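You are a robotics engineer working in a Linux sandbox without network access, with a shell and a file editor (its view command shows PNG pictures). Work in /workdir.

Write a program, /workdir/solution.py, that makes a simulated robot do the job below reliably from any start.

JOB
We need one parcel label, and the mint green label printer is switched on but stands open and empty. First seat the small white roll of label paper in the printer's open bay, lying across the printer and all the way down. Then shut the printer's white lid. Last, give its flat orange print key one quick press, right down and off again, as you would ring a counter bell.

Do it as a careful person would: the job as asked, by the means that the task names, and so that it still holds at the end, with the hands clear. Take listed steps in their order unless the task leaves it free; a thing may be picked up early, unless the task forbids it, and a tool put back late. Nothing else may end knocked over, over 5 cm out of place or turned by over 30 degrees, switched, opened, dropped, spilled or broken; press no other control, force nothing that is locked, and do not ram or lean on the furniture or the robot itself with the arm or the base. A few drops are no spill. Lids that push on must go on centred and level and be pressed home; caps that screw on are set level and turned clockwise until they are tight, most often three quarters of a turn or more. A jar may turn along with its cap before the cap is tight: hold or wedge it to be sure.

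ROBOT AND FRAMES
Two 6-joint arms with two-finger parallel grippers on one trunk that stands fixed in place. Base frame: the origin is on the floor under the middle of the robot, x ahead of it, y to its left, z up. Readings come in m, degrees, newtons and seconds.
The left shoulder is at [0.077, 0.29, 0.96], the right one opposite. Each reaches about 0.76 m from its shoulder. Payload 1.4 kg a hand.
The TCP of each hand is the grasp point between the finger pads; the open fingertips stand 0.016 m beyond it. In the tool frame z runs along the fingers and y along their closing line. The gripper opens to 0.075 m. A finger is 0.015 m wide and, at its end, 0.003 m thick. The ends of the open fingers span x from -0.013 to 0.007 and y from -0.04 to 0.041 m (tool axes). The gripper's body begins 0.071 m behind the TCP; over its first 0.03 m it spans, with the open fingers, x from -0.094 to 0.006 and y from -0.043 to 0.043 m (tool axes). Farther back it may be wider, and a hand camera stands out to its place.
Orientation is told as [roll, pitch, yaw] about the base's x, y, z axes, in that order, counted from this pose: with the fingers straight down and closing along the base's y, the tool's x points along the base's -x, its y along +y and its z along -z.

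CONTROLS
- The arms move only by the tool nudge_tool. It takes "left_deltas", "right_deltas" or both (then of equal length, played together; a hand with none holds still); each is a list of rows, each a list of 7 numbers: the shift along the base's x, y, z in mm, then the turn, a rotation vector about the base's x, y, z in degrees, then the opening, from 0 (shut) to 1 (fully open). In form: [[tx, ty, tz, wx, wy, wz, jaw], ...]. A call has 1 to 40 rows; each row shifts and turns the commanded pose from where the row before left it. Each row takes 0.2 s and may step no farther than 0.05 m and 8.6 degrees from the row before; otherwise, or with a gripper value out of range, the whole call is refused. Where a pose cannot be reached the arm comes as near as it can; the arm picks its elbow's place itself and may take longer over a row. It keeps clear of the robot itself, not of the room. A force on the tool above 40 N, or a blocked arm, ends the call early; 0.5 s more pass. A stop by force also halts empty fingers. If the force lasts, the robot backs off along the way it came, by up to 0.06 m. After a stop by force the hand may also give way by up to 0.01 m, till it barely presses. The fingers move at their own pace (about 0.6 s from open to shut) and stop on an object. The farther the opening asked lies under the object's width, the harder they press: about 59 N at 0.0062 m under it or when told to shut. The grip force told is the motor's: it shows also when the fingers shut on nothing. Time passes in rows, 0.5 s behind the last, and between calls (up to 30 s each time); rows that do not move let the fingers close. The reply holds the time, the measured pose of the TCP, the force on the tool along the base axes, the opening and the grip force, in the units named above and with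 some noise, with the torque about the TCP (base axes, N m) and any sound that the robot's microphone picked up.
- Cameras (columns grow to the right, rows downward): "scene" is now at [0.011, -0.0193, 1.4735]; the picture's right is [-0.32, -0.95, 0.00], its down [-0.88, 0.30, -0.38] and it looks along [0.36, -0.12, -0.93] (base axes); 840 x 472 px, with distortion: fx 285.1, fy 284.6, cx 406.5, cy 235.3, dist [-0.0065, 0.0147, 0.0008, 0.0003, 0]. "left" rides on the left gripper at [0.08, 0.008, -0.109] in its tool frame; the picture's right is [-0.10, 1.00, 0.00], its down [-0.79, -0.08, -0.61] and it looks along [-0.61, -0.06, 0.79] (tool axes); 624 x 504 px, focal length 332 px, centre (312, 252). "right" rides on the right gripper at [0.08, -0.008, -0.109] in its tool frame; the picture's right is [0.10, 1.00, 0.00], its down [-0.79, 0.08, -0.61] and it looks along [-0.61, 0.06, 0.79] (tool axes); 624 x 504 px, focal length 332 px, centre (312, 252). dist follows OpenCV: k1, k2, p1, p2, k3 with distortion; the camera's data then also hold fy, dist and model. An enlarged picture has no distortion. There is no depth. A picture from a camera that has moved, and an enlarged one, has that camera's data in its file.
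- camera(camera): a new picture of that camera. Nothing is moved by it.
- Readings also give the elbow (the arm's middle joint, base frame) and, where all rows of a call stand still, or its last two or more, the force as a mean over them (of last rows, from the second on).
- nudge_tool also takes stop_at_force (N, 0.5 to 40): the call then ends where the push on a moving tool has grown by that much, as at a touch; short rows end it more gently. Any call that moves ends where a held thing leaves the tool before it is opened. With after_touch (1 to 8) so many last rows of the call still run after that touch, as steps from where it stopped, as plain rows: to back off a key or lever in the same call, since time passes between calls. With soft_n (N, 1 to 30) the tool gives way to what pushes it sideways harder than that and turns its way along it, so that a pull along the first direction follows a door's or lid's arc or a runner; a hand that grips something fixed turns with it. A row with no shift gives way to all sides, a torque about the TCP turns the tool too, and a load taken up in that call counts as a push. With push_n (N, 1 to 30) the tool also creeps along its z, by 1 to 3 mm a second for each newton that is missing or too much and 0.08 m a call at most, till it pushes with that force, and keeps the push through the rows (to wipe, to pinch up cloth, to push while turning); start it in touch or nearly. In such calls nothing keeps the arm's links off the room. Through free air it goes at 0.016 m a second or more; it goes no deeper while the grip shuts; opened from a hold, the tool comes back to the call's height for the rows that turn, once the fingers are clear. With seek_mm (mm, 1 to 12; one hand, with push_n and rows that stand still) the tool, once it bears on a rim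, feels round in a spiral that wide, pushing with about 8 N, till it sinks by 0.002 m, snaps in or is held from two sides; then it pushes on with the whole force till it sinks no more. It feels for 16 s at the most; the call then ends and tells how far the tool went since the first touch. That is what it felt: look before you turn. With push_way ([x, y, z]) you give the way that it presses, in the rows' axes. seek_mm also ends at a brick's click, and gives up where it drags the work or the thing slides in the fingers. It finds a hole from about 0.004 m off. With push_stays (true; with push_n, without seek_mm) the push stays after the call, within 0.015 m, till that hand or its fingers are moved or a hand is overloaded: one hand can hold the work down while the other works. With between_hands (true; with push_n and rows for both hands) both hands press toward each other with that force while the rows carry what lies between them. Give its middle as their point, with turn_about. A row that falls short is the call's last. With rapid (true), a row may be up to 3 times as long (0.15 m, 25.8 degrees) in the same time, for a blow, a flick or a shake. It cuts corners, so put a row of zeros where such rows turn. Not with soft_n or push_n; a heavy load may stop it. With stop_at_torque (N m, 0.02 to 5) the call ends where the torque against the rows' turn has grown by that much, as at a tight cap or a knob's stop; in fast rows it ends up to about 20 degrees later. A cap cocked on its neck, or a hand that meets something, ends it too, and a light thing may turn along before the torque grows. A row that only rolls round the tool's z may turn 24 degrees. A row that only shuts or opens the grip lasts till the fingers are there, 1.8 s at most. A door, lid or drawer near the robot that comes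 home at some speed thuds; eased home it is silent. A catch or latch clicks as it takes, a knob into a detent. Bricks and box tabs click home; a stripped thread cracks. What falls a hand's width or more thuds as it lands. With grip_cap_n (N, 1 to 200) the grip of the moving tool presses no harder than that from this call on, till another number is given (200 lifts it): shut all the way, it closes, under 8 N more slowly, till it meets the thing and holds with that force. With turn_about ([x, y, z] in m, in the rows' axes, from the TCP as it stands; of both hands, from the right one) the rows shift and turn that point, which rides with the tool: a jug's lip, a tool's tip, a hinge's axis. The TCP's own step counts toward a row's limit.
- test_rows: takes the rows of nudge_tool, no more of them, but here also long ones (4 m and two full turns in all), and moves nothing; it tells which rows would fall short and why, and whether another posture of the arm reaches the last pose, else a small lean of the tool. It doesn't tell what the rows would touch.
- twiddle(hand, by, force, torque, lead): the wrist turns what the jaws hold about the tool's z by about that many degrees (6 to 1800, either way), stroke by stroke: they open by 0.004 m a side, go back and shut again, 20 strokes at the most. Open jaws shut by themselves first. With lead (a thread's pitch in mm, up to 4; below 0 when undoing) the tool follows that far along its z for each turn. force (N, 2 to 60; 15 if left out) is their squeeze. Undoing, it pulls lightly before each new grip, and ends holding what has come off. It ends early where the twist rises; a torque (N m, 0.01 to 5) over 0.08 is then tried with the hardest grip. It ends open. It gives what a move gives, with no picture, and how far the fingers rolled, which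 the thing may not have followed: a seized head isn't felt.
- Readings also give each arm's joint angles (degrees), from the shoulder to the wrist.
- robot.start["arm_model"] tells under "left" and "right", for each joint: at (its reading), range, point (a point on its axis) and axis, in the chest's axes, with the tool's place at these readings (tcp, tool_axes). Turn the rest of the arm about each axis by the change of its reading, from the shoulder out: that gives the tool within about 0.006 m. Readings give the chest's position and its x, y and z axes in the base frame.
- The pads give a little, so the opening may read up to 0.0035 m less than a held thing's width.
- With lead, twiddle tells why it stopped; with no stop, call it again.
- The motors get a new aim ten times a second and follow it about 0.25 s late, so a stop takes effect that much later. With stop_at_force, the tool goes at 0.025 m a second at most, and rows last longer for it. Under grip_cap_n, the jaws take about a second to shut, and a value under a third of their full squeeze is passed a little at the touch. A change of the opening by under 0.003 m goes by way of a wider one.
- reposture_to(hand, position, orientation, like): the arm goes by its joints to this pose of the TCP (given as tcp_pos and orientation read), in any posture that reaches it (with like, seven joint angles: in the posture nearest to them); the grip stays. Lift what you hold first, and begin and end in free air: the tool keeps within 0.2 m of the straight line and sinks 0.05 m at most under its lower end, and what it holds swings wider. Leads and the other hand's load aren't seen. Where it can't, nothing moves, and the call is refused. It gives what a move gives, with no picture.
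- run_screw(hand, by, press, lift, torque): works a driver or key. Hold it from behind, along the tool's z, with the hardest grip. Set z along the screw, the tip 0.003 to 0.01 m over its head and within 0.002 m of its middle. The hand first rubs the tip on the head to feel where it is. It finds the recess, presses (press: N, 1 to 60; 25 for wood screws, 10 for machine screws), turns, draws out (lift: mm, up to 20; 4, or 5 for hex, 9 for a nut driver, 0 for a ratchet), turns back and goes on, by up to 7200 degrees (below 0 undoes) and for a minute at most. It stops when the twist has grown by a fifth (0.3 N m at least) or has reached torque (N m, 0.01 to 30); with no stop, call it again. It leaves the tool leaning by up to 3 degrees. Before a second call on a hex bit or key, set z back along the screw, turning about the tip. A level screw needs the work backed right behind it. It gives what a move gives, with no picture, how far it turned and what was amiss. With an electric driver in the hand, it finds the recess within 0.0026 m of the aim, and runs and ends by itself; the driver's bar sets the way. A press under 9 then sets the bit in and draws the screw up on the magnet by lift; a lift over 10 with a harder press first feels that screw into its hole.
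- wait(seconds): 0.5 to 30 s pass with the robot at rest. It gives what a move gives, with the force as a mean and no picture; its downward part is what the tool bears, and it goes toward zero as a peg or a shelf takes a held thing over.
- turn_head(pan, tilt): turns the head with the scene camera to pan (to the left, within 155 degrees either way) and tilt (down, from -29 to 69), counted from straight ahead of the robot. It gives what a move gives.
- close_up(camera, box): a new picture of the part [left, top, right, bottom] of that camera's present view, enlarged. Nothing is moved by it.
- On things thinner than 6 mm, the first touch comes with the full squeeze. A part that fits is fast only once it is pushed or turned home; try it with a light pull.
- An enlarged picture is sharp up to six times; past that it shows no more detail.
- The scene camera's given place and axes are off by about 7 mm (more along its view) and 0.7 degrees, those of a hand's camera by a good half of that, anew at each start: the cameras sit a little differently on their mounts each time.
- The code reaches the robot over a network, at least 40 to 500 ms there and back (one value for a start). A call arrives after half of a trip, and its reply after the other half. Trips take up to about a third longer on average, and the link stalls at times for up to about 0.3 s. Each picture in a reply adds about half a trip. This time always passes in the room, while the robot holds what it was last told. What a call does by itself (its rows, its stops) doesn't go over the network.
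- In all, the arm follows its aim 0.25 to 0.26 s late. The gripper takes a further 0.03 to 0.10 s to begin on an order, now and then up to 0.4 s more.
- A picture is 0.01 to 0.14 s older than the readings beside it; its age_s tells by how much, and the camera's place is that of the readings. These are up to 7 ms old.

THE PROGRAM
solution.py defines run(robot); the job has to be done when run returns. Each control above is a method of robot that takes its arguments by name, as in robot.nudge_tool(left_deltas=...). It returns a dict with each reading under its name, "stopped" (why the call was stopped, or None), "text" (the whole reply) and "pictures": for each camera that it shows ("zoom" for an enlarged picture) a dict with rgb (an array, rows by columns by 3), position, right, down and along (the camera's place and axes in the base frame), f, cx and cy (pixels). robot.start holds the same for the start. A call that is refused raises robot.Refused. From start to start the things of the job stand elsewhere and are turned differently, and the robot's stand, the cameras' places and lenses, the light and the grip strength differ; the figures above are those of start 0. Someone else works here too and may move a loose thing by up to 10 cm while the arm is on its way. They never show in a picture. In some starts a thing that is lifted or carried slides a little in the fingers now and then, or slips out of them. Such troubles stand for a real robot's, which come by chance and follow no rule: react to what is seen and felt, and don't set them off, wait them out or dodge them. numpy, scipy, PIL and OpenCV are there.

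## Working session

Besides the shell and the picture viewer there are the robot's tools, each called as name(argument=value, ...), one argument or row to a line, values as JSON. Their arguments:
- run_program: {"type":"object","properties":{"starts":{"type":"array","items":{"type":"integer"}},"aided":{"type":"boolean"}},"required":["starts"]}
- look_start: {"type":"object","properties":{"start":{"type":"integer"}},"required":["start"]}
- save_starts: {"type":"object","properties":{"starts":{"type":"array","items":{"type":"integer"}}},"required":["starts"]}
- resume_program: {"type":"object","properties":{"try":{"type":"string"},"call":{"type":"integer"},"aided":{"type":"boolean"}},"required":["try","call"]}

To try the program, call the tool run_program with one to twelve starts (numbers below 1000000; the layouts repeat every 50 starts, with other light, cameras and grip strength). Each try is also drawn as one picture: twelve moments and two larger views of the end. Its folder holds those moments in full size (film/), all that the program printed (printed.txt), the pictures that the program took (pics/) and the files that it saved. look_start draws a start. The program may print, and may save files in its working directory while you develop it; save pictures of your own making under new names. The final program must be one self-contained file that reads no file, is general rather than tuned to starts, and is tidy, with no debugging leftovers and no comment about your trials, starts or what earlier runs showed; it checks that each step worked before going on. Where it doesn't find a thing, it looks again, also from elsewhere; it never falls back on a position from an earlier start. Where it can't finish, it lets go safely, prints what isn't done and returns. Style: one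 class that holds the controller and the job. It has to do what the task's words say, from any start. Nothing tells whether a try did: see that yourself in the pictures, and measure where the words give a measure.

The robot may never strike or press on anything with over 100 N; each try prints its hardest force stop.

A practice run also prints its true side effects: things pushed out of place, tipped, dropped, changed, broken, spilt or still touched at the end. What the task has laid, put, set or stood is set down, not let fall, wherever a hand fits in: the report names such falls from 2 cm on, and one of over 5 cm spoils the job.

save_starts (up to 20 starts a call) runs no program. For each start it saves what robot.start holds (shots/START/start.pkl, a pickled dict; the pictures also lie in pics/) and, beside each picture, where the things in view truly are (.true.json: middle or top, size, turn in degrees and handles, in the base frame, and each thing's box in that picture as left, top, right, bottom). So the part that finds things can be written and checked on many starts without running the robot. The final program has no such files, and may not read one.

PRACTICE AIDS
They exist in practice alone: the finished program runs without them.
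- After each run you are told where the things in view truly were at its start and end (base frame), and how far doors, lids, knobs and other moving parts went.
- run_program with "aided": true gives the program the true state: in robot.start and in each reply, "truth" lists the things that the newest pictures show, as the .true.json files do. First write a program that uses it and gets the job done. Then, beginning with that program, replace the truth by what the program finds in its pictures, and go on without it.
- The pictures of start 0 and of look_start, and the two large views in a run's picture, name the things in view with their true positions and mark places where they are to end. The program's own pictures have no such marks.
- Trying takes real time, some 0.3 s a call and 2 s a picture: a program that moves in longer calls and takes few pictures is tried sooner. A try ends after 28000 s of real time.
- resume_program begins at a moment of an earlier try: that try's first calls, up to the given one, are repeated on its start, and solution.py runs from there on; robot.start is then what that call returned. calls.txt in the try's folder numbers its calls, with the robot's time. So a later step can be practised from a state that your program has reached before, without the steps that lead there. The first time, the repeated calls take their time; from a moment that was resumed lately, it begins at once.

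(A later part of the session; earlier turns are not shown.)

```bash
cd /workdir && cat p1_geo.py p2_shapes.py p3_vision.py
```

```text
"""Load a label roll into a label printer, shut its lid and tap its print key.

Lengths are in metres (shape tables in millimetres) and angles in degrees. A pose is a 4 x 4 matrix.
The printer's frame lies on the desk under the middle of the bay, x toward the output tray, z up.
The roll's frame lies in its middle, x along its axis.
"""
from collections import Counter, namedtuple

import cv2
import numpy as np
from scipy.spatial.transform import Rotation

MM = 0.001
X, Y, Z = np.eye(3)
DOWN = np.diag([-1.0, 1.0, -1.0])  # the tool's axes with the fingers straight down


# ---------------------------------------------------------------- geometry

def turn(axis, degrees):
    vectors = np.multiply.outer(degrees, axis)
    return Rotation.from_rotvec(vectors.reshape(-1, 3), degrees=True).as_matrix().reshape(vectors.shape + (3,))


def turn_vector(rotation):
    return Rotation.from_matrix(rotation).as_rotvec(degrees=True)


def pose(position=(0, 0, 0), rotation=np.eye(3)):
    position, rotation = np.asarray(position, float), np.asarray(rotation, float)
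    result = np.zeros(np.broadcast_shapes(position.shape[:-1], rotation.shape[:-2]) + (4, 4))
    result[..., :3, :3], result[..., :3, 3], result[..., 3, 3] = rotation, position, 1
    return result


def inverse(frame):
    return np.linalg.inv(frame)


def carry(frame, points):
    """Points given in a frame, as seen from outside it."""
    return points @ np.swapaxes(frame[..., :3, :3], -1, -2) + frame[..., None, :3, 3]


def shifted(frame, shift):
    return pose(frame[..., :3, 3] + shift, frame[..., :3, :3])


def unit(vectors):
    return vectors / (np.linalg.norm(vectors, axis=-1, keepdims=True) + 1e-12)


def heading(frame):
    return np.degrees(np.arctan2(frame[1, 0], frame[0, 0]))


def gap(a, b):
    """Distance and angle between two poses."""
    return np.linalg.norm(a[:3, 3] - b[:3, 3]), np.linalg.norm(turn_vector(a[:3, :3] @ b[:3, :3].T))


def combinations(*choices):
    return [axis.ravel() for axis in np.meshgrid(*choices, indexing="ij")]


def between(a, b, step=0.03, degrees=7.0):
    """Poses on the straight way from a to b, b included."""
    distance, angle = gap(a, b)
    count = int(np.ceil(max(distance / step, angle / degrees, 1e-6)))
    share = np.arange(1, count + 1) / count
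    spin = turn_vector(b[:3, :3] @ a[:3, :3].T)
    return pose(a[:3, 3] + np.outer(share, b[:3, 3] - a[:3, 3]), turn(spin, share) @ a[:3, :3])


# ---------------------------------------------------------------- shapes

WOOD, MINT, WHITE = (125, 85, 55), (180, 210, 190), (225, 220, 212)
ORANGE, GREY, BLACK = (235, 140, 110), (85, 85, 90), (35, 35, 35)

DESK_HEIGHT = 0.75
ROLL_RADIUS, ROLL_HALF_LENGTH, CORE_RADIUS = 0.016, 0.026, 0.0059
HINGE = np.array([-44, 0, 54]) * MM
LID_OPEN = 105.0

# Boxes as x from, x to, y from, y to, z from, z to, edge radius, colour.
BODY_BOXES = [
    (-43, 107, -50, 50, 1.5, 12, 2, MINT),  # base
    (37, 107, -50, 50, 12, 58, 3, MINT),  # print head
    (-43, 37, 45, 50, 12, 48, 1, MINT),  # walls of the bay
    (-43, 37, -50, -45, 12, 48, 1, MINT),
    (-43, -39, -45, 45, 12, 48, 1, MINT),
    (-28, 28, 29, 33, 12, 36, 1, WHITE),  # guides for the roll's ends
    (-28, 28, -33, -29, 12, 36, 1, WHITE),
    (12, 16, -29, 29, 12, 15, 0.5, WHITE),  # rails on the bay's floor
    (-16, -12, -29, 29, 12, 15, 0.5, WHITE),
    (66, 88, 17, 39, 60, 66.5, 2, ORANGE),  # print key
    (56, 68, -18, -6, 58, 68, 2, GREY),  # power switch
    (107, 157, -36, 36, 1.5, 5, 0.5, WHITE),  # output tray
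    (156, 160, -36, 36, 1.5, 8.5, 1, WHITE),
]
LID_BOXES = [(1.5, 80.5, -50, 50, -5, 0, 1.5, WHITE), (73, 78.5, -15, 15, 0, 16, 1.5, WHITE)]  # plate and tab

# A finger in the tool's frame, y counted from its pad: its outline as the hand's camera sees it,
# and its cross sections as z, x from, x to, thickness.
FINGER_OUTLINE = np.array([
    (-43.8, 1.4, -30), (-34.9, 0.8, -20), (-17.5, -0.3, 0), (-10.4, -0.3, 8), (-4.8, 0, 16), (4.2, 0, 16),
    (7.3, 1.5, 16), (7.9, 4, 0), (7.2, 6.2, -10), (8.4, 8.6, -20), (8.4, 17.1, -40)]) * MM
FINGER_SECTIONS = np.array([
    (-71, -90, 8, 27), (-60, -82, 8, 26), (-40, -52, 8, 17),
    (-20, -35, 8, 8.6), (0, -17.5, 8, 4), (16, -4.5, 7, 2.5)]) * MM
FINGERTIP = np.array([1.5, 0, 16]) * MM
HAND_CAMERA = np.array([80, 0, -109]) * MM
FULL_OPENING = 0.075

Boxes = namedtuple("Boxes", "frames halves radii colours")


def lid_frame(angle):
    return pose(HINGE, turn(-Y, angle))


def printer_boxes(lid_angle, backing=0.0):
    """The printer with its lid at this angle (None: no lid), the lid made thicker at its back by backing."""
    rows = [(pose(), box) for box in BODY_BOXES]
    if lid_angle is not None:
        rows += [(lid_frame(lid_angle), box[:5] + (box[5] + backing / MM,) + box[6:]) for box in LID_BOXES]
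    spans = np.array([box[:6] for _, box in rows], float).reshape(-1, 3, 2) * MM
    frames = np.array([frame for frame, _ in rows]) @ pose(spans.mean(2))
    return Boxes(frames, np.diff(spans)[..., 0] / 2, np.array([box[6] for _, box in rows]) * MM,
                 np.array([box[7] for _, box in rows], float))


def cast(boxes, eye, rays):
    """For each ray: the distance to the first box that it meets (or inf), that box and the face's normal."""
    axes = boxes.frames[:, :3, :3]
    start = np.einsum("bi,bij->bj", eye - boxes.frames[:, :3, 3], axes)
    way = rays @ axes + 1e-12
    middle, spread = -start[:, None] / way, boxes.halves[:, None] / np.abs(way)
    enter, leave = middle - spread, (middle + spread).min(2)
    reach = enter.max(2)
    reach[(reach > leave) | (reach < 0)] = np.inf
    box, ray = reach.argmin(0), np.arange(len(rays))
    face = enter[box, ray].argmax(1)
    return reach[box, ray], box, -np.sign(way[box, ray, face])[:, None] * axes[box, :, face]


def distance_to(boxes, points):
    """Signed distance of each point from the nearest box."""
    axes = boxes.frames[:, :3, :3].astype(np.float32)
    local = (points - boxes.frames[:, None, :3, 3]).astype(np.float32) @ axes
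    beyond = np.abs(local) - (boxes.halves - boxes.radii[:, None])[:, None].astype(np.float32)
    outside = np.sqrt((np.maximum(beyond, 0) ** 2).sum(2))
    return (outside + np.minimum(beyond.max(2), 0) - boxes.radii[:, None]).min(0)


def solids(boxes, frame):
    """The corners of each box, for a printer at this pose."""
    signs = np.column_stack(combinations(*[(-1, 1)] * 3))
    return carry(frame @ boxes.frames, signs * boxes.halves[:, None])


def shell(low, high, spacing):
    """Points on the faces of a box given in millimetres."""
    ticks = [np.linspace(a, b, int(np.ceil((b - a) / spacing)) + 1) for a, b in zip(low, high)]
    grid = np.stack(np.meshgrid(*ticks), -1).reshape(-1, 3)
    return grid[((grid == low) | (grid == high)).any(1)] * MM


def tube(centre, axis, radius, half_length, rings):
    """Points on a cylinder's mantle."""
    ring = turn(axis, np.arange(0, 360, 22.5)) @ (radius * Y)
    return (centre + ring + np.linspace(-half_length, half_length, rings)[:, None, None] * axis).reshape(-1, 3)


ROLL_POINTS = tube(np.zeros(3), X, ROLL_RADIUS, ROLL_HALF_LENGTH, 5)


def finger_slices(opening, side):
    """A finger as cross sections of points, from its root to its end."""
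    slices = []
    for z in np.r_[-71:-20:8.5, -20:17:4.5] * MM:
        low, high, thickness = (np.interp(z, FINGER_SECTIONS[:, 0], column) for column in FINGER_SECTIONS.T[1:])
        back = [(x, opening / 2 + thickness, z) for x in np.linspace(low, high, int((high - low) / 0.01) + 2)]
        slices.append(np.array(back + [(x, opening / 2, z) for x in (low, high)]) * (1, side, 1))
    return slices


def hand_points(opening):
    """Points on the fingers, the gripper's body, the wrist and the hand's camera, in the tool's frame."""
    fingers = finger_slices(opening, 1) + finger_slices(opening, -1)
    return np.vstack(fingers + [
        shell((-94, -43, -95), (6, 43, -71), 15), shell((62, -26, -140), (108, 26, -92), 25),
        shell((-10, -8, -130), (62, 8, -115), 18), tube(np.array([-44, 0, -130]) * MM, Z, 0.031, 0.025, 3),
        tube(np.array([-44, 0, -220]) * MM, Z, 0.055, 0.05, 4)])


def hand_solids(opening):
    """Convex pieces of the gripper that its own camera sees."""
    solids = [shell((-94, -50, -90), (4, 50, -68), 200)]
    for side in (1, -1):
        slices = finger_slices(opening, side)
        solids += [np.vstack(pair) for pair in zip(slices, slices[1:])]
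    return solids


# ---------------------------------------------------------------- vision

View = namedtuple("View", "camera focal centre rgb features clear")
Edges = namedtuple("Edges", "points across contrast")  # places, directions across, colour steps that way (or zeros)
Fit = namedtuple("Fit", "pose match count")  # match: the share of the expected edges that is really there
WORK_AREA = np.array([(0.15, -0.55, DESK_HEIGHT), (0.82, 0.55, DESK_HEIGHT)])  # as far as the arms reach


def features(rgb):
    """Brightness and two hue channels, whose steps depend little on exposure and colour cast."""
    red, green, blue = np.moveaxis(np.log(np.asarray(rgb, np.float32) + 12), -1, 0)
    return np.stack([(red + green + blue) / 5, 2 * (green - red), 1.2 * (blue - green)], -1)


def lit(colour, upness):
    return features(np.asarray(colour) * (0.62 + 0.38 * np.clip(upness, 0, 1))[..., None])


def make_view(picture):
    rgb, focal, centre = picture["rgb"], picture["f"], np.array([picture["cx"], picture["cy"]]) - 0.5
    if "dist" in picture:
        lens = np.array([[focal, 0, centre[0]], [0, picture["fy"], centre[1]], [0, 0, 1]])
        plain = np.array([[focal, 0, centre[0]], [0, focal, centre[1]], [0, 0, 1]])
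        rgb = cv2.undistort(rgb, lens, np.asarray(picture["dist"], float), None, plain)
    axes = Rotation.from_matrix(np.column_stack([picture["right"], picture["down"], picture["along"]]))
    rgb = cv2.GaussianBlur(rgb.astype(np.float32), (0, 0), 0.7)
    return View(pose(picture["position"], axes.as_matrix()), focal, centre, rgb, features(rgb),
                np.ones(rgb.shape[:2], np.uint8))


def project(view, points):
    local = carry(inverse(view.camera), np.atleast_2d(points))
    return view.centre + view.focal * local[..., :2] / np.maximum(local[..., 2:], 0.01)


def on_plane(view, pixels, height):
    """Where the pixels' rays meet the level plane at this height."""
    rays = np.column_stack([(pixels - view.centre) / view.focal, np.ones(len(pixels))]) @ view.camera[:3, :3].T
    eye = view.camera[:3, 3]
    return eye + rays * (height - eye[2]) / np.minimum(rays[:, 2:], -0.05)


def masked(view, solids, margin):
    """The view with the convex hulls of these point sets marked as hidden."""
    hidden = np.zeros_like(view.clear)
    for points in solids:
        outline = np.clip(project(view, points), -5000, 5000).round().astype(np.int32)
        cv2.fillConvexPoly(hidden, cv2.convexHull(outline), 1)
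    return view._replace(clear=view.clear & (1 - cv2.dilate(hidden, np.ones((2 * margin + 1,) * 2, np.uint8))))


def sample(image, pixels):
    pixels = pixels.astype(np.float32)
    return cv2.remap(image, pixels[..., 0], pixels[..., 1], cv2.INTER_LINEAR, borderValue=0)


def box_edges(boxes, eye, spacing=0.003):
    """Points on the edges of the boxes that show from the eye."""
    parts = []
    for index, (frame, half, radius) in enumerate(zip(boxes.frames, boxes.halves, boxes.radii)):
        for k in range(3):
            i, j = (k + 1) % 3, (k + 2) % 3
            run = half[k] - radius - 0.001
            count = int(2 * run / spacing + 0.5)
            if count < 1:
                continue
            places = np.outer((2 * np.arange(count) + 1 - count) / count * run, frame[:3, k]) + frame[:3, 3]
            for a, b in ((1, 1), (1, -1), (-1, 1), (-1, -1)):
                first, second = a * frame[:3, i], b * frame[:3, j]
                parts.append(np.hstack([places + first * half[i] + second * half[j],
                                        np.tile(np.r_[frame[:3, k], first, second, index], (count, 1))]))
    table = np.vstack(parts)
    sight = table[:, :3] - eye
    facing = np.stack([(sight * table[:, 6:9]).sum(1) < 0, (sight * table[:, 9:12]).sum(1) < 0])
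    table, crease = table[facing.any(0)], facing.all(0)[facing.any(0)]
    points, outward, owner = table[:, :3], table[:, 6:9] + table[:, 9:12], table[:, 12].astype(int)
    across = unit(np.cross(points - eye, table[:, 3:6]))
    across *= np.sign((across * outward).sum(1, keepdims=True) + 1e-9)
    distance = np.linalg.norm(points - eye, axis=1)
    beyond_desk = distance * points[:, 2] > 0.3 * (eye[2] - points[:, 2])
    looks, own, hidden, against_room = [], False, False, False
    for side in (1, -1):
        reach, box, normal = cast(boxes, eye, unit(points + side * 0.0007 * across - eye))
        met = np.isfinite(reach)
        looks.append(np.where(met[:, None], lit(boxes.colours[box], normal[:, 2]), features(WOOD)))
        own = own | (met & (box == owner))
        hidden = hidden | ((reach < distance - 0.004) & (box != owner))
        against_room = against_room | (beyond_desk & ~met)
    contrast = looks[0] - looks[1]
    rounded = points + boxes.radii[owner, None] * (np.where(crease[:, None], unit(outward), across) - outward)
    telling = (np.linalg.norm(contrast[:, 1:], axis=1) > 0.15) | (contrast[:, 0] < -0.15) | crease
    keep = own & ~hidden & telling & (np.linalg.norm(contrast, axis=1) > 0.15)
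    return Edges(rounded[keep], across[keep], (contrast * ~against_room[:, None])[keep])


def roll_edges(eye, up):
    """Points on the outline, the near rim and the core of the roll on the desk, as they show from the eye."""
    angles, radius = np.radians(np.arange(0, 360, 9)), ROLL_RADIUS
    ring = np.outer(np.cos(angles), Y) + np.outer(np.sin(angles), Z)
    front = ring @ eye > radius
    outside, mantle = features(WOOD), lit(WHITE, ring @ up)
    parts = []
    for end in (1, -1):
        rim = end * ROLL_HALF_LENGTH * X + radius * ring
        across = unit(np.cross(rim - eye, np.cross(X, ring)))
        if end * eye[0] > ROLL_HALF_LENGTH + 0.1 * np.linalg.norm(eye):
            across *= np.sign((across * ring).sum(1, keepdims=True))
            face = lit(WHITE, end * up[0]) - 0.16 * X
            parts.append((rim, across, np.where(front[:, None], mantle, outside) - face))
            core = rim - (radius - CORE_RADIUS) * ring
            parts.append((core[::3], across[::3], np.tile(0.2 * X, (len(core[::3]), 1))))
        else:
            across *= np.sign(end * across[:, :1])
            parts.append((rim[front], across[front], (outside - mantle)[front]))
    toward = unit(eye * (Y + Z))
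    lean = radius / max(np.hypot(eye[1], eye[2]), 1.01 * radius)
    line = np.outer(np.linspace(-0.92, 0.92, 20) * ROLL_HALF_LENGTH, X)
    for side in (1, -1):
        normal = lean * toward + side * np.sqrt(1 - lean ** 2) * np.cross(X, toward)
        parts.append((line + radius * normal, np.tile(normal, (len(line), 1)),
                      np.tile(outside - lit(WHITE, normal @ up), (len(line), 1))))
    return Edges(*map(np.vstack, zip(*parts)))


def some(edges, keep):
    return Edges(*(column[keep] for column in edges))


def printer_shape(lid_angle):
    """A shape gives the edges of a thing at a pose, as they show from an eye in the thing's frame."""
    boxes = printer_boxes(lid_angle)
    return lambda frame, eye: box_edges(boxes, eye)


def roll_on_desk(frame, eye):
    edges = roll_edges(eye, frame[2, :3])
    return some(edges, np.linalg.norm(edges.contrast, axis=1) > 0.15)


def roll_by_printer(printer, lid_angle, brighter=0.0):
    """The roll as far as the printer does not hide it, by so much brighter than what is behind it (0: not known)."""
    boxes = printer_boxes(lid_angle)

    def shape(frame, eye):
        edges, local = roll_edges(eye, frame[2, :3]), inverse(printer) @ frame
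        edges = edges._replace(contrast=brighter * np.sign(edges.contrast) * (np.abs(edges.contrast) > 0.15) * X)
        sight = (edges.points - eye) @ local[:3, :3].T
        reach = cast(boxes, carry(local, eye[None])[0], unit(sight))[0]
        return some(edges, reach > np.linalg.norm(sight, axis=1) - 0.001)

    return shape


def finger_shape(opening):
    points, ways = [], []
    for side in (1, -1):
        outline = (FINGER_OUTLINE + opening / 2 * Y) * (1, side, 1)
        for a, b in zip(outline, outline[1:]):
            count = max(1, int(np.linalg.norm(b - a) / 0.0015))
            points += [a + (b - a) * (k + 0.5) / count for k in range(count)]
            ways += [side * (b - a)] * count
    points, contrast = np.array(points), np.tile(features(WOOD) - features(BLACK), (len(points), 1))
    return lambda frame, eye: Edges(points, unit(np.cross(ways, points - eye)), contrast)


def shown(view, shape, frame):
    """The shape's edges for a thing at this pose, with their pixels and normals in the picture."""
    edges = shape(frame, (inverse(frame) @ view.camera)[:3, 3])
    pixels = project(view, carry(frame, edges.points))
    return edges, pixels, unit(project(view, carry(frame, edges.points + 1e-4 * edges.across)) - pixels)


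def per_step(contrast):
    """Weights of the features, by which a colour step of this contrast comes to one."""
    return contrast / ((contrast ** 2).sum(1, keepdims=True) + 1e-9)


def find_steps(view, pixels, normals, contrast, span):
    """Along each normal: how far off the expected colour step lies, how strong it is, and whether it can show."""
    offsets = np.arange(-span - 1, span + 2)
    line = pixels[:, None] + offsets[:, None] * normals[:, None]
    steps, clear = np.gradient(sample(view.features, line), axis=1), sample(view.clear, line) > 0
    slope = np.where(contrast.any(1, keepdims=True), np.einsum("nkc,nc->nk", steps, per_step(contrast)),
                     np.linalg.norm(steps, axis=2) / 0.5)
    slope = slope * (clear & np.roll(clear, 1, 1) & np.roll(clear, -1, 1))
    inner = slope[:, 1:-1]
    peaks = np.where((inner >= slope[:, :-2]) & (inner >= slope[:, 2:]), np.minimum(inner, 0.25), 0)
    best = (peaks * np.exp(-0.5 * (offsets[1:-1] / (0.8 * span)) ** 2)).argmax(1)
    # The logarithm pulls a step toward its dark side, so its exact place comes from the plain colours.
    near = offsets[best + 1, None] + np.arange(-3, 4)
    colours = sample(view.rgb, pixels[:, None] + near[..., None] * normals[:, None])
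    rise = np.einsum("nkc,nc->nk", colours[:, 2:] - colours[:, :-2], colours[:, 4] - colours[:, 2])
    row, top = np.arange(len(pixels)), rise[:, 1:-1].argmax(1)
    before, at, after = (rise[row, top + k] for k in range(3))
    shift = np.clip(0.5 * (before - after) / np.minimum(before - 2 * at + after, -1e-6), -0.5, 0.5)
    return near[row, top + 2] + shift, peaks[row, best], clear[:, span - 1:span + 4].all(1)


def refine(view, shape, guess, slack, pivot=None, spans=(10, 6, 4, 3)):
    """Fit a thing's pose to the picture. slack: how far it may shift along and turn about the guess's axes."""
    pivot = guess[:3, 3] if pivot is None else pivot
    slack, axes = np.asarray(slack, float), guess[:3, :3]

    def moved(change):
        spin = turn(axes @ (change * slack)[3:], 1.0)
        return pose(pivot - spin @ pivot + axes @ (change * slack)[:3], spin) @ guess

    change = np.zeros(6)
    for span in spans:
        edges, pixels, normals = shown(view, shape, moved(change))
        if len(pixels) < 12:
            return Fit(guess, 0.0, 0)
        offset, strength, clear = find_steps(view, pixels, normals, edges.contrast, span)
        found = clear & (strength > 0.04)
        size = np.linalg.norm(edges.contrast, axis=1)
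        trust = found * np.minimum(strength / 0.15, 1) * np.where(size > 0, np.minimum(size / 0.5, 1), 1)

        def miss(change):
            return ((project(view, carry(moved(change), edges.points)) - pixels) * normals).sum(1) - offset

        slopes = np.column_stack([(miss(change + 0.01 * step) - miss(change)) * 100 for step in np.eye(6)])
        for scale in (span / 2, span / 3, span / 4, span / 4):
            error = miss(change)
            weight = 0.25 * trust / (1 + (error / scale) ** 2) / max(scale, 1)
            change = change - np.linalg.solve(slopes.T * weight @ slopes + np.eye(6),
                                              slopes.T @ (weight * error) + change)
    agree = found & (np.abs(miss(change)) < 1.5)
    return Fit(moved(change), agree.sum() / max(clear.sum(), 12), int(agree.sum()))


def best_fit(view, shape, guesses, slack, pivot=None):
    fits = (refine(view, shape, guess, slack, pivot) for guess in guesses)
    return max(fits, key=lambda fit: fit.match * fit.count)


def lid_angle(view, printer):
    def score(angle):
        """Each edge that is there counts for the angle, and each that is missing against it."""
        edges, pixels, normals = shown(view, printer_shape(angle), printer)
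        offset, strength, clear = find_steps(view, pixels, normals, edges.contrast, 3)
        return ((strength > 0.04) * np.exp(-0.5 * (offset / 1.2) ** 2) - 0.4)[clear].sum()

    rough = max(np.linspace(0, LID_OPEN, 36), key=score)
    return max(np.clip(rough + np.arange(-2, 3), 0, LID_OPEN), key=score)


def search(view, shape, guess, size, spread, turns, keep=3):
    """The likeliest poses of a thing of this size within spread of the guess, turned on the desk by any of turns."""
    distance = np.linalg.norm(guess[:3, 3] - view.camera[:3, 3])
    blur = max(1.0, 0.018 * size * view.focal / distance)
    smooth = cv2.GaussianBlur(view.features, (0, 0), blur)
    slopes = np.concatenate([np.gradient(smooth, axis=1), np.gradient(smooth, axis=0)], 2) * 2.5 * blur
    slopes = np.pad(slopes * view.clear[..., None], ((1, 1), (1, 1), (0, 0)))
    span = spread * view.focal / distance
    steps = np.arange(-span, span + 1, max(1.5 * blur, span / 16))
    shifts = np.stack(np.meshgrid(steps, steps), -1).reshape(-1, 2)
    ranked = []
    for angle in turns:
        frame = pose(guess[:3, 3], turn(Z, angle) @ guess[:3, :3])
        edges, pixels, normals = shown(view, shape, frame)
        few = slice(None, None, len(pixels) // 200 + 1)
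        expected = per_step(edges.contrast)[few]
        expected = np.hstack([expected * normals[few, :1], expected * normals[few, 1:]]).astype(np.float32)
        at = np.clip(pixels[few] + shifts[:, None] + 1.5, 0, np.array(slopes.shape[1::-1]) - 1).astype(int)
        found = np.clip(np.einsum("snc,nc->sn", slopes[at[..., 1], at[..., 0]], expected), -0.6, 0.6)
        score = found.sum(1) / max(len(expected), 12)
        centre = project(view, frame[:3, 3]) + shifts[score.argmax()]
        ranked.append((score.max(), pose(on_plane(view, centre, frame[2, 3])[0], frame[:3, :3])))
    return [frame for _, frame in sorted(ranked, key=lambda entry: -entry[0])[:keep]]


def fit_roll(view, guess, spread, turns, slack):
    """Fit the roll on the desk near the guess, also a little along its axis, as a shadow may pass for its end."""
    guesses = search(view, roll_on_desk, guess, 0.06, spread, turns)
    return best_fit(view, roll_on_desk, [*guesses, *(guesses[0] @ pose(np.outer((-0.011, 0.011), X)))], slack)


def in_work_area(places):
    return ((places > WORK_AREA[0]) & (places < WORK_AREA[1]))[:, :2].all(1)


def pale_patches(view, height, least, most):
    """Places within reach, nearest first, where something paler than the desk covers least to most square metres."""
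    x, y = combinations(np.arange(0.42, 0.8, 0.01), np.arange(-0.3, 0.3, 0.01))
    pixels = project(view, np.column_stack([x, y, np.full(len(x), DESK_HEIGHT)]))[None]
    looks = sample(view.features, pixels)[sample(view.clear, pixels) > 0]
    if not len(looks):
        return []
    desk = np.median(looks, 0)
    pale = (view.features[..., 1] > desk[1] + 0.35) & (view.features[..., 0] > desk[0] + 0.1)
    _, _, stats, centres = cv2.connectedComponentsWithStats(
        cv2.morphologyEx(pale * view.clear, cv2.MORPH_OPEN, np.ones((2, 2), np.uint8)))
    places = on_plane(view, centres[1:], height)
    depths = (places - view.camera[:3, 3]) @ view.camera[:3, 2]
    areas = stats[1:, cv2.CC_STAT_AREA] * (depths / view.focal) ** 2
    fitting = (areas > least) & (areas < most) & in_work_area(places)
    return sorted(places[fitting], key=lambda place: np.linalg.norm(place - WORK_AREA.mean(0)))


def desk_front(view, height):
    """How far ahead of the robot the desk's front edge runs, as a polynomial in y."""
    x, slant = combinations(np.arange(0.25, 0.55, 0.003), np.arange(-0.15, 0.15, 0.01))
    y = np.linspace(-0.25, 0.25, 60)
    lines = np.stack(np.broadcast_arrays(x[:, None] + np.outer(slant, y), y, height), -1)
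    on_desk, beyond = (sample(view.features, project(view, lines + step * X))[..., 0] for step in (0.004, -0.004))
    best = np.percentile(on_desk - beyond, 30, axis=1).argmax()
    return slant[best], x[best]


def free_spots(view, height):
    """Places on bare desk, well away from its front edge."""
    x, y = combinations(np.arange(0.06, 0.32, 0.03), np.arange(-0.3, 0.28, 0.03))
    x = x + np.polyval(desk_front(view, height), y)
    spots = np.column_stack([x, y, np.full(len(x), height)])
    around = spots[:, None] + np.column_stack(combinations(*[np.linspace(-0.045, 0.045, 13)] * 2, [0]))
    looks = sample(cv2.GaussianBlur(view.features, (0, 0), 1), project(view, around))
    odd = np.abs(looks - np.median(looks, (0, 1))).max(1) > (0.4, 0.3, 0.3)
    return spots[~odd.any(1)]


def is_white(view, printer, lid, roll):
    """Whether a roll at this pose in the bay shows as white, where the empty printer would show as mint."""
    boxes, eye = printer_boxes(lid), (inverse(printer) @ view.camera)[:3, 3]

    def hue(points, colour, unhidden, percentile):
        reach, box, _ = cast(boxes, eye, unit(points - eye))
        pixels = project(view, carry(printer, points))[None]
        chosen = (boxes.colours[box] == colour).all(1) & np.isfinite(reach) & (sample(view.clear, pixels)[0] > 0)
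        chosen &= reach > unhidden * np.linalg.norm(points - eye, axis=1)
        return np.percentile(sample(view.features, pixels)[0, chosen, 1], percentile) if chosen.any() else np.nan

    core = carry(inverse(printer) @ roll, tube(np.zeros(3), X, 0.7 * ROLL_RADIUS, 0.8 * ROLL_HALF_LENGTH, 9))
    around = np.column_stack(combinations(np.arange(-60, 160, 3), np.arange(-50, 51, 3), [30])) * MM
    return not hue(core, MINT, True, 75) > hue(around, WHITE, False, 50) + 0.16


def hides_rails(view, printer, lid, roll):
    """Whether the edges on the bay's floor are gone where a roll at this pose would hide them."""
    edges, pixels, normals = shown(view, printer_shape(lid), printer)
    offset, strength, clear = find_steps(view, pixels, normals, edges.contrast, 3)
    covered = sample(masked(view, [carry(roll, 0.87 * ROLL_POINTS)], 0).clear, pixels[None])[0] == 0
    behind = clear & covered & (np.abs(edges.points - (0, 0, 0.01)) < (0.03, 0.03, 0.01)).all(1)
    return ((strength > 0.04) & (np.abs(offset) < 1.5))[behind].sum() <= max(behind.sum() / 2, 2)


def fit_roll_on_printer(view, printer, lid, guesses, slack, match=0.7, count=32):
    """The pose of the roll that rests in or on the printer about as in one of the guesses, or else None."""
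    fit = best_fit(view, roll_by_printer(printer, lid), guesses, slack)
    there = fit.match > match and fit.count > count
    return fit.pose if there and all(test(view, printer, lid, fit.pose) for test in (is_white, hides_rails)) else None


def find_fallen_roll(view, printer, lid):
    """Search the whole bay, the print head's top and the tray for the roll."""
    shape, turns = roll_by_printer(printer, lid, 0.3), np.arange(0, 360, 15)
    perches = [pose(np.array([x, 0, z]) * MM, turn(-Y, tilt)) for x, z, tilt in (
        (-8, 30, 0), (8, 38, 25), (-8, 38, 25), (0, 44, 50), (0, 44, 75), (0, 58, 0), (66, 80, 0), (132, 22, 0))]
    guesses = [guess for perch in perches for guess in search(view, shape, printer @ perch, 0.08, 0.025, turns)]
    return fit_roll_on_printer(view, printer, lid, guesses, (0.005, 0.005, 0.004, 0.01, 10, 8), 0.85, 60)


def shows_label(view, printer):
    """Whether there is print on the output tray; None if too little of the tray shows to tell."""
    x, y = np.meshgrid(np.arange(122, 146, 0.5), np.arange(-26, 26, 0.5))
    points = np.column_stack([x.ravel(), y.ravel(), np.full(x.size, 5.5)]) * MM
    eye, pixels = (inverse(printer) @ view.camera)[:3, 3], project(view, carry(printer, points)).reshape(*x.shape, 2)
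    unhidden = cast(printer_boxes(0), eye, unit(points - eye))[0] > np.linalg.norm(points - eye, axis=1) - 0.002
    showing = cv2.erode(sample(view.clear, pixels) * unhidden.reshape(x.shape), np.ones((9, 9), np.uint8)) > 0
    brightness = sample(view.rgb, pixels).mean(2)
    paper = cv2.morphologyEx(brightness, cv2.MORPH_CLOSE, np.ones((13, 1), np.uint8))
    if (showing & (brightness < 0.88 * paper)).sum() > 40:
        return True
    return False if showing.mean() > 0.7 else None
```

```bash
cd /workdir && cat p4_arm.py
```

```text
# ---------------------------------------------------------------- arms

SIDES = {"left": 1, "right": -1}
JOINT_LOW = np.array([-148, -88, 14, -88, 2, -118.0])  # the elbow is straight at 14 degrees
JOINT_HIGH = np.array([173, 118, 175, 88, 178, 118.0])
EASY_ELBOW = 42  # with a straighter elbow the arm sways for a while after each move
SHOULDER_OFFSET, UPPER_ARM, WRIST_LINK = 0.02, 0.264, 0.074
FOREARM, FOREARM_KINK = np.hypot(0.245, 0.06), np.arctan2(0.06, 0.245)
WRIST_TO_TCP = np.array([0.044, 0, 0.1663])
JOINT_STIFFNESS = np.array([80, 80, 80, 10, 10, 10])  # N m per radian


def arm_base(hand):
    return np.array([0.06, 0.3 * SIDES[hand], 0.96])


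def inward(hand, tools):
    """The level direction from the tool toward its arm's base."""
    return unit((arm_base(hand) - tools[..., :3, 3]) * (1, 1, 0))


def joints_for(hand, tools):
    """The six joint angles for poses of the tool; a pose too far away gets a straight elbow."""
    x, z = tools[..., :3, 0], tools[..., :3, 2]
    wrist = tools[..., :3, 3] - tools[..., :3, :3] @ WRIST_TO_TCP - arm_base(hand)
    swing = np.arctan2(wrist[..., 1], wrist[..., 0])
    cos, sin = np.cos(swing), np.sin(swing)
    pitch = np.arctan2(z[..., 0] * cos + z[..., 1] * sin, -z[..., 2])
    out = np.hypot(wrist[..., 0], wrist[..., 1]) - SHOULDER_OFFSET - WRIST_LINK * np.sin(pitch)
    up = wrist[..., 2] + WRIST_LINK * np.cos(pitch)
    bend = np.arccos(np.clip((out ** 2 + up ** 2 - UPPER_ARM ** 2 - FOREARM ** 2) / (2 * UPPER_ARM * FOREARM), -1, 1))
    shoulder = np.arctan2(out, up) - np.arctan2(FOREARM * np.sin(bend), UPPER_ARM + FOREARM * np.cos(bend))
    elbow = bend + FOREARM_KINK
    back = -np.stack([np.cos(pitch) * cos, np.cos(pitch) * sin, np.sin(pitch)], -1)
    roll = np.arctan2((np.cross(back, x) * z).sum(-1), (back * x).sum(-1))
    sideways = np.arcsin(np.clip(z[..., 1] * cos - z[..., 0] * sin, -1, 1))
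    side = SIDES[hand]
    return np.degrees(np.stack([-side * swing, shoulder, elbow, np.pi - pitch - shoulder - elbow,
                                np.pi / 2 + side * sideways, -side * roll], -1))


def tool_at(hand, joints):
    """The tool's poses for rows of joint angles."""
    side = SIDES[hand]
    swing, shoulder, elbow, flex, sideways, roll = np.moveaxis(np.asarray(joints, float), -1, 0)
    chain = pose(arm_base(hand), turn(Z, -side * swing))
    chain = chain @ pose(SHOULDER_OFFSET * X, turn(Y, shoulder)) @ pose(UPPER_ARM * Z, turn(Y, elbow - 90))
    chain = chain @ pose((0.245, 0, 0.06), turn(Y, flex - 90)) @ pose(-WRIST_LINK * Z, turn(X, side * (sideways - 90)))
    return chain @ pose(rotation=turn(Z, side * roll) @ DOWN) @ pose(WRIST_TO_TCP)


def levers(hand, tools):
    """How far the fingertips sink for each radian that a joint turns."""
    nudged = tool_at(hand, joints_for(hand, tools)[..., None, :] + np.vstack([np.zeros(6), 0.1 * np.eye(6)]))
    heights = carry(nudged, FINGERTIP[None])[..., 0, 2]
    return (heights[..., :1] - heights[..., 1:]) / np.radians(0.1)


def joint_room(hand, tools):
    """How many degrees the nearest joint is from its end; an almost straight elbow counts as near it."""
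    joints = joints_for(hand, tools)
    room = np.minimum(joints - JOINT_LOW, JOINT_HIGH - joints)
    room[..., 2] = np.minimum((joints[..., 2] - JOINT_LOW[2] - 8) * 0.35, JOINT_HIGH[2] - joints[..., 2])
    return room.min(-1)


def stretch(joints):
    """By how many degrees the elbow is straighter than is easy."""
    return np.maximum(EASY_ELBOW - joints[..., 2], 0)


def strain(hand, tools):
    """The cost of holding each series of poses (last axis but two): lean and nearness to the joints' ends."""
    room = joint_room(hand, tools).min(-1)
    lean = np.degrees(np.arccos(np.clip(-tools[..., 2, 2], -1, 1))).max(-1)
    return np.where(room < 1, np.inf, (lean / 30) ** 2 + (np.maximum(11 - room, 0) / 4) ** 2)


def clearance(tools, points, printer, boxes):
    """For each pose of the tool: the least distance of its points from the printer, and from the desk."""
    local = carry(inverse(printer) @ tools, points)
    near = (np.abs(local - (0.04, 0, 0)) < (0.16, 0.09, 0.175)).all(-1)
    distance = np.full(near.shape, 0.04)
    if near.any():
        distance[near] = np.minimum(distance_to(boxes, local[near]), 0.04)
    return distance.min(-1), local[..., 2].min(-1)


def tightness(distance, least, ample):
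    """A cost that is zero at an ample distance, 6 at the least distance and infinite below it."""
    return np.where(distance < least, np.inf, 6 * (np.maximum(ample - distance, 0) / (ample - least)) ** 2)


def cheapest(costs, further_costs, limit=np.inf, batch=16, patience=None):
    """Index and size of the least sum of costs and further_costs(indices), which is asked as seldom as can be."""
    order, best = np.argsort(costs)[:patience], (None, limit)
    for first in range(0, len(order), batch):
        chosen = order[first:first + batch]
        chosen = chosen[costs[chosen] < best[1]]
        if not len(chosen):
            break
        totals = costs[chosen] + further_costs(chosen)
        if totals.min() < best[1]:
            best = chosen[totals.argmin()], totals.min()
    return best if best[0] is not None else (None, np.inf)


def joint_way(hand, corners, step=0.04):
    """Poses along straight joint moves through the corners, each within one row of the one before."""
    poses = []
    for a, b in zip(corners, corners[1:]):
        fine = tool_at(hand, np.linspace(a, b, 9))
        distance, angle = np.max([gap(p, q) for p, q in zip(fine, fine[1:])], 0) * 8
        count = int(np.ceil(max(distance / step, angle / 7.5, 1e-6)))
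        poses.append(tool_at(hand, np.linspace(a, b, count + 1)[1:]))
    return np.concatenate(poses)


def eased(way):
    """Rows of joint angles from the first one on, in smaller steps where the elbow is almost straight."""
    pace = np.interp(np.minimum(way[1:, 2], way[:-1, 2]), (30, 50), (0.8, 12))
    counts = np.ceil(np.abs(np.diff(way[:, 2])) / pace + 1e-6).astype(int)
    return np.vstack([np.linspace(a, b, count + 1)[1:] for a, b, count in zip(way, way[1:], counts)])


def route(hand, start, goal, points, printer, boxes):
    """A way through free air: straight in the joints, or over points above the two ends."""
    def raised(tool):
        shifts = [up * Z + back * inward(hand, tool) for up, back in
                  ((0, 0), (0.03, 0), (0.06, 0), (0.1, 0), (0.05, 0.04), (0.1, 0.06), (0.15, 0.05), (0.15, 0.12))]
        joints = joints_for(hand, shifted(tool, np.array(shifts + [-0.05 * tool[:3, 2], -0.1 * tool[:3, 2]])))
        by_shoulder = joints[0] - np.outer((5, 10), np.eye(6)[1])
        return np.clip(np.vstack([joints, by_shoulder]), JOINT_LOW + 2, JOINT_HIGH - 2)

    def free(tools):
        return np.minimum(*clearance(tools, points, printer, boxes))

    firsts, lasts = raised(start), raised(goal)
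    corners = np.array([[firsts[0], a, b, lasts[0]] for a in firsts for b in lasts])
    lengths = np.linalg.norm(np.diff(tool_at(hand, corners)[..., :3, 3], axis=1), axis=2).sum(1)
    at_start, at_goal = free(np.array([start, goal]))

    def crowding(chosen):
        way = joint_way(hand, corners[chosen[0]], 0.015)
        wanted = np.minimum(at_start + 0.3 * np.linalg.norm(way[:, :3, 3] - start[:3, 3], axis=1),
                            at_goal + 0.3 * np.linalg.norm(way[:, :3, 3] - goal[:3, 3], axis=1))
        return np.array([40 * max((np.minimum(wanted - 0.003, 0.035) - free(way)).max(), 0)])

    return corners[cheapest(lengths + (stretch(corners).max(1) / 25) ** 2, crowding, batch=1)[0]]
```

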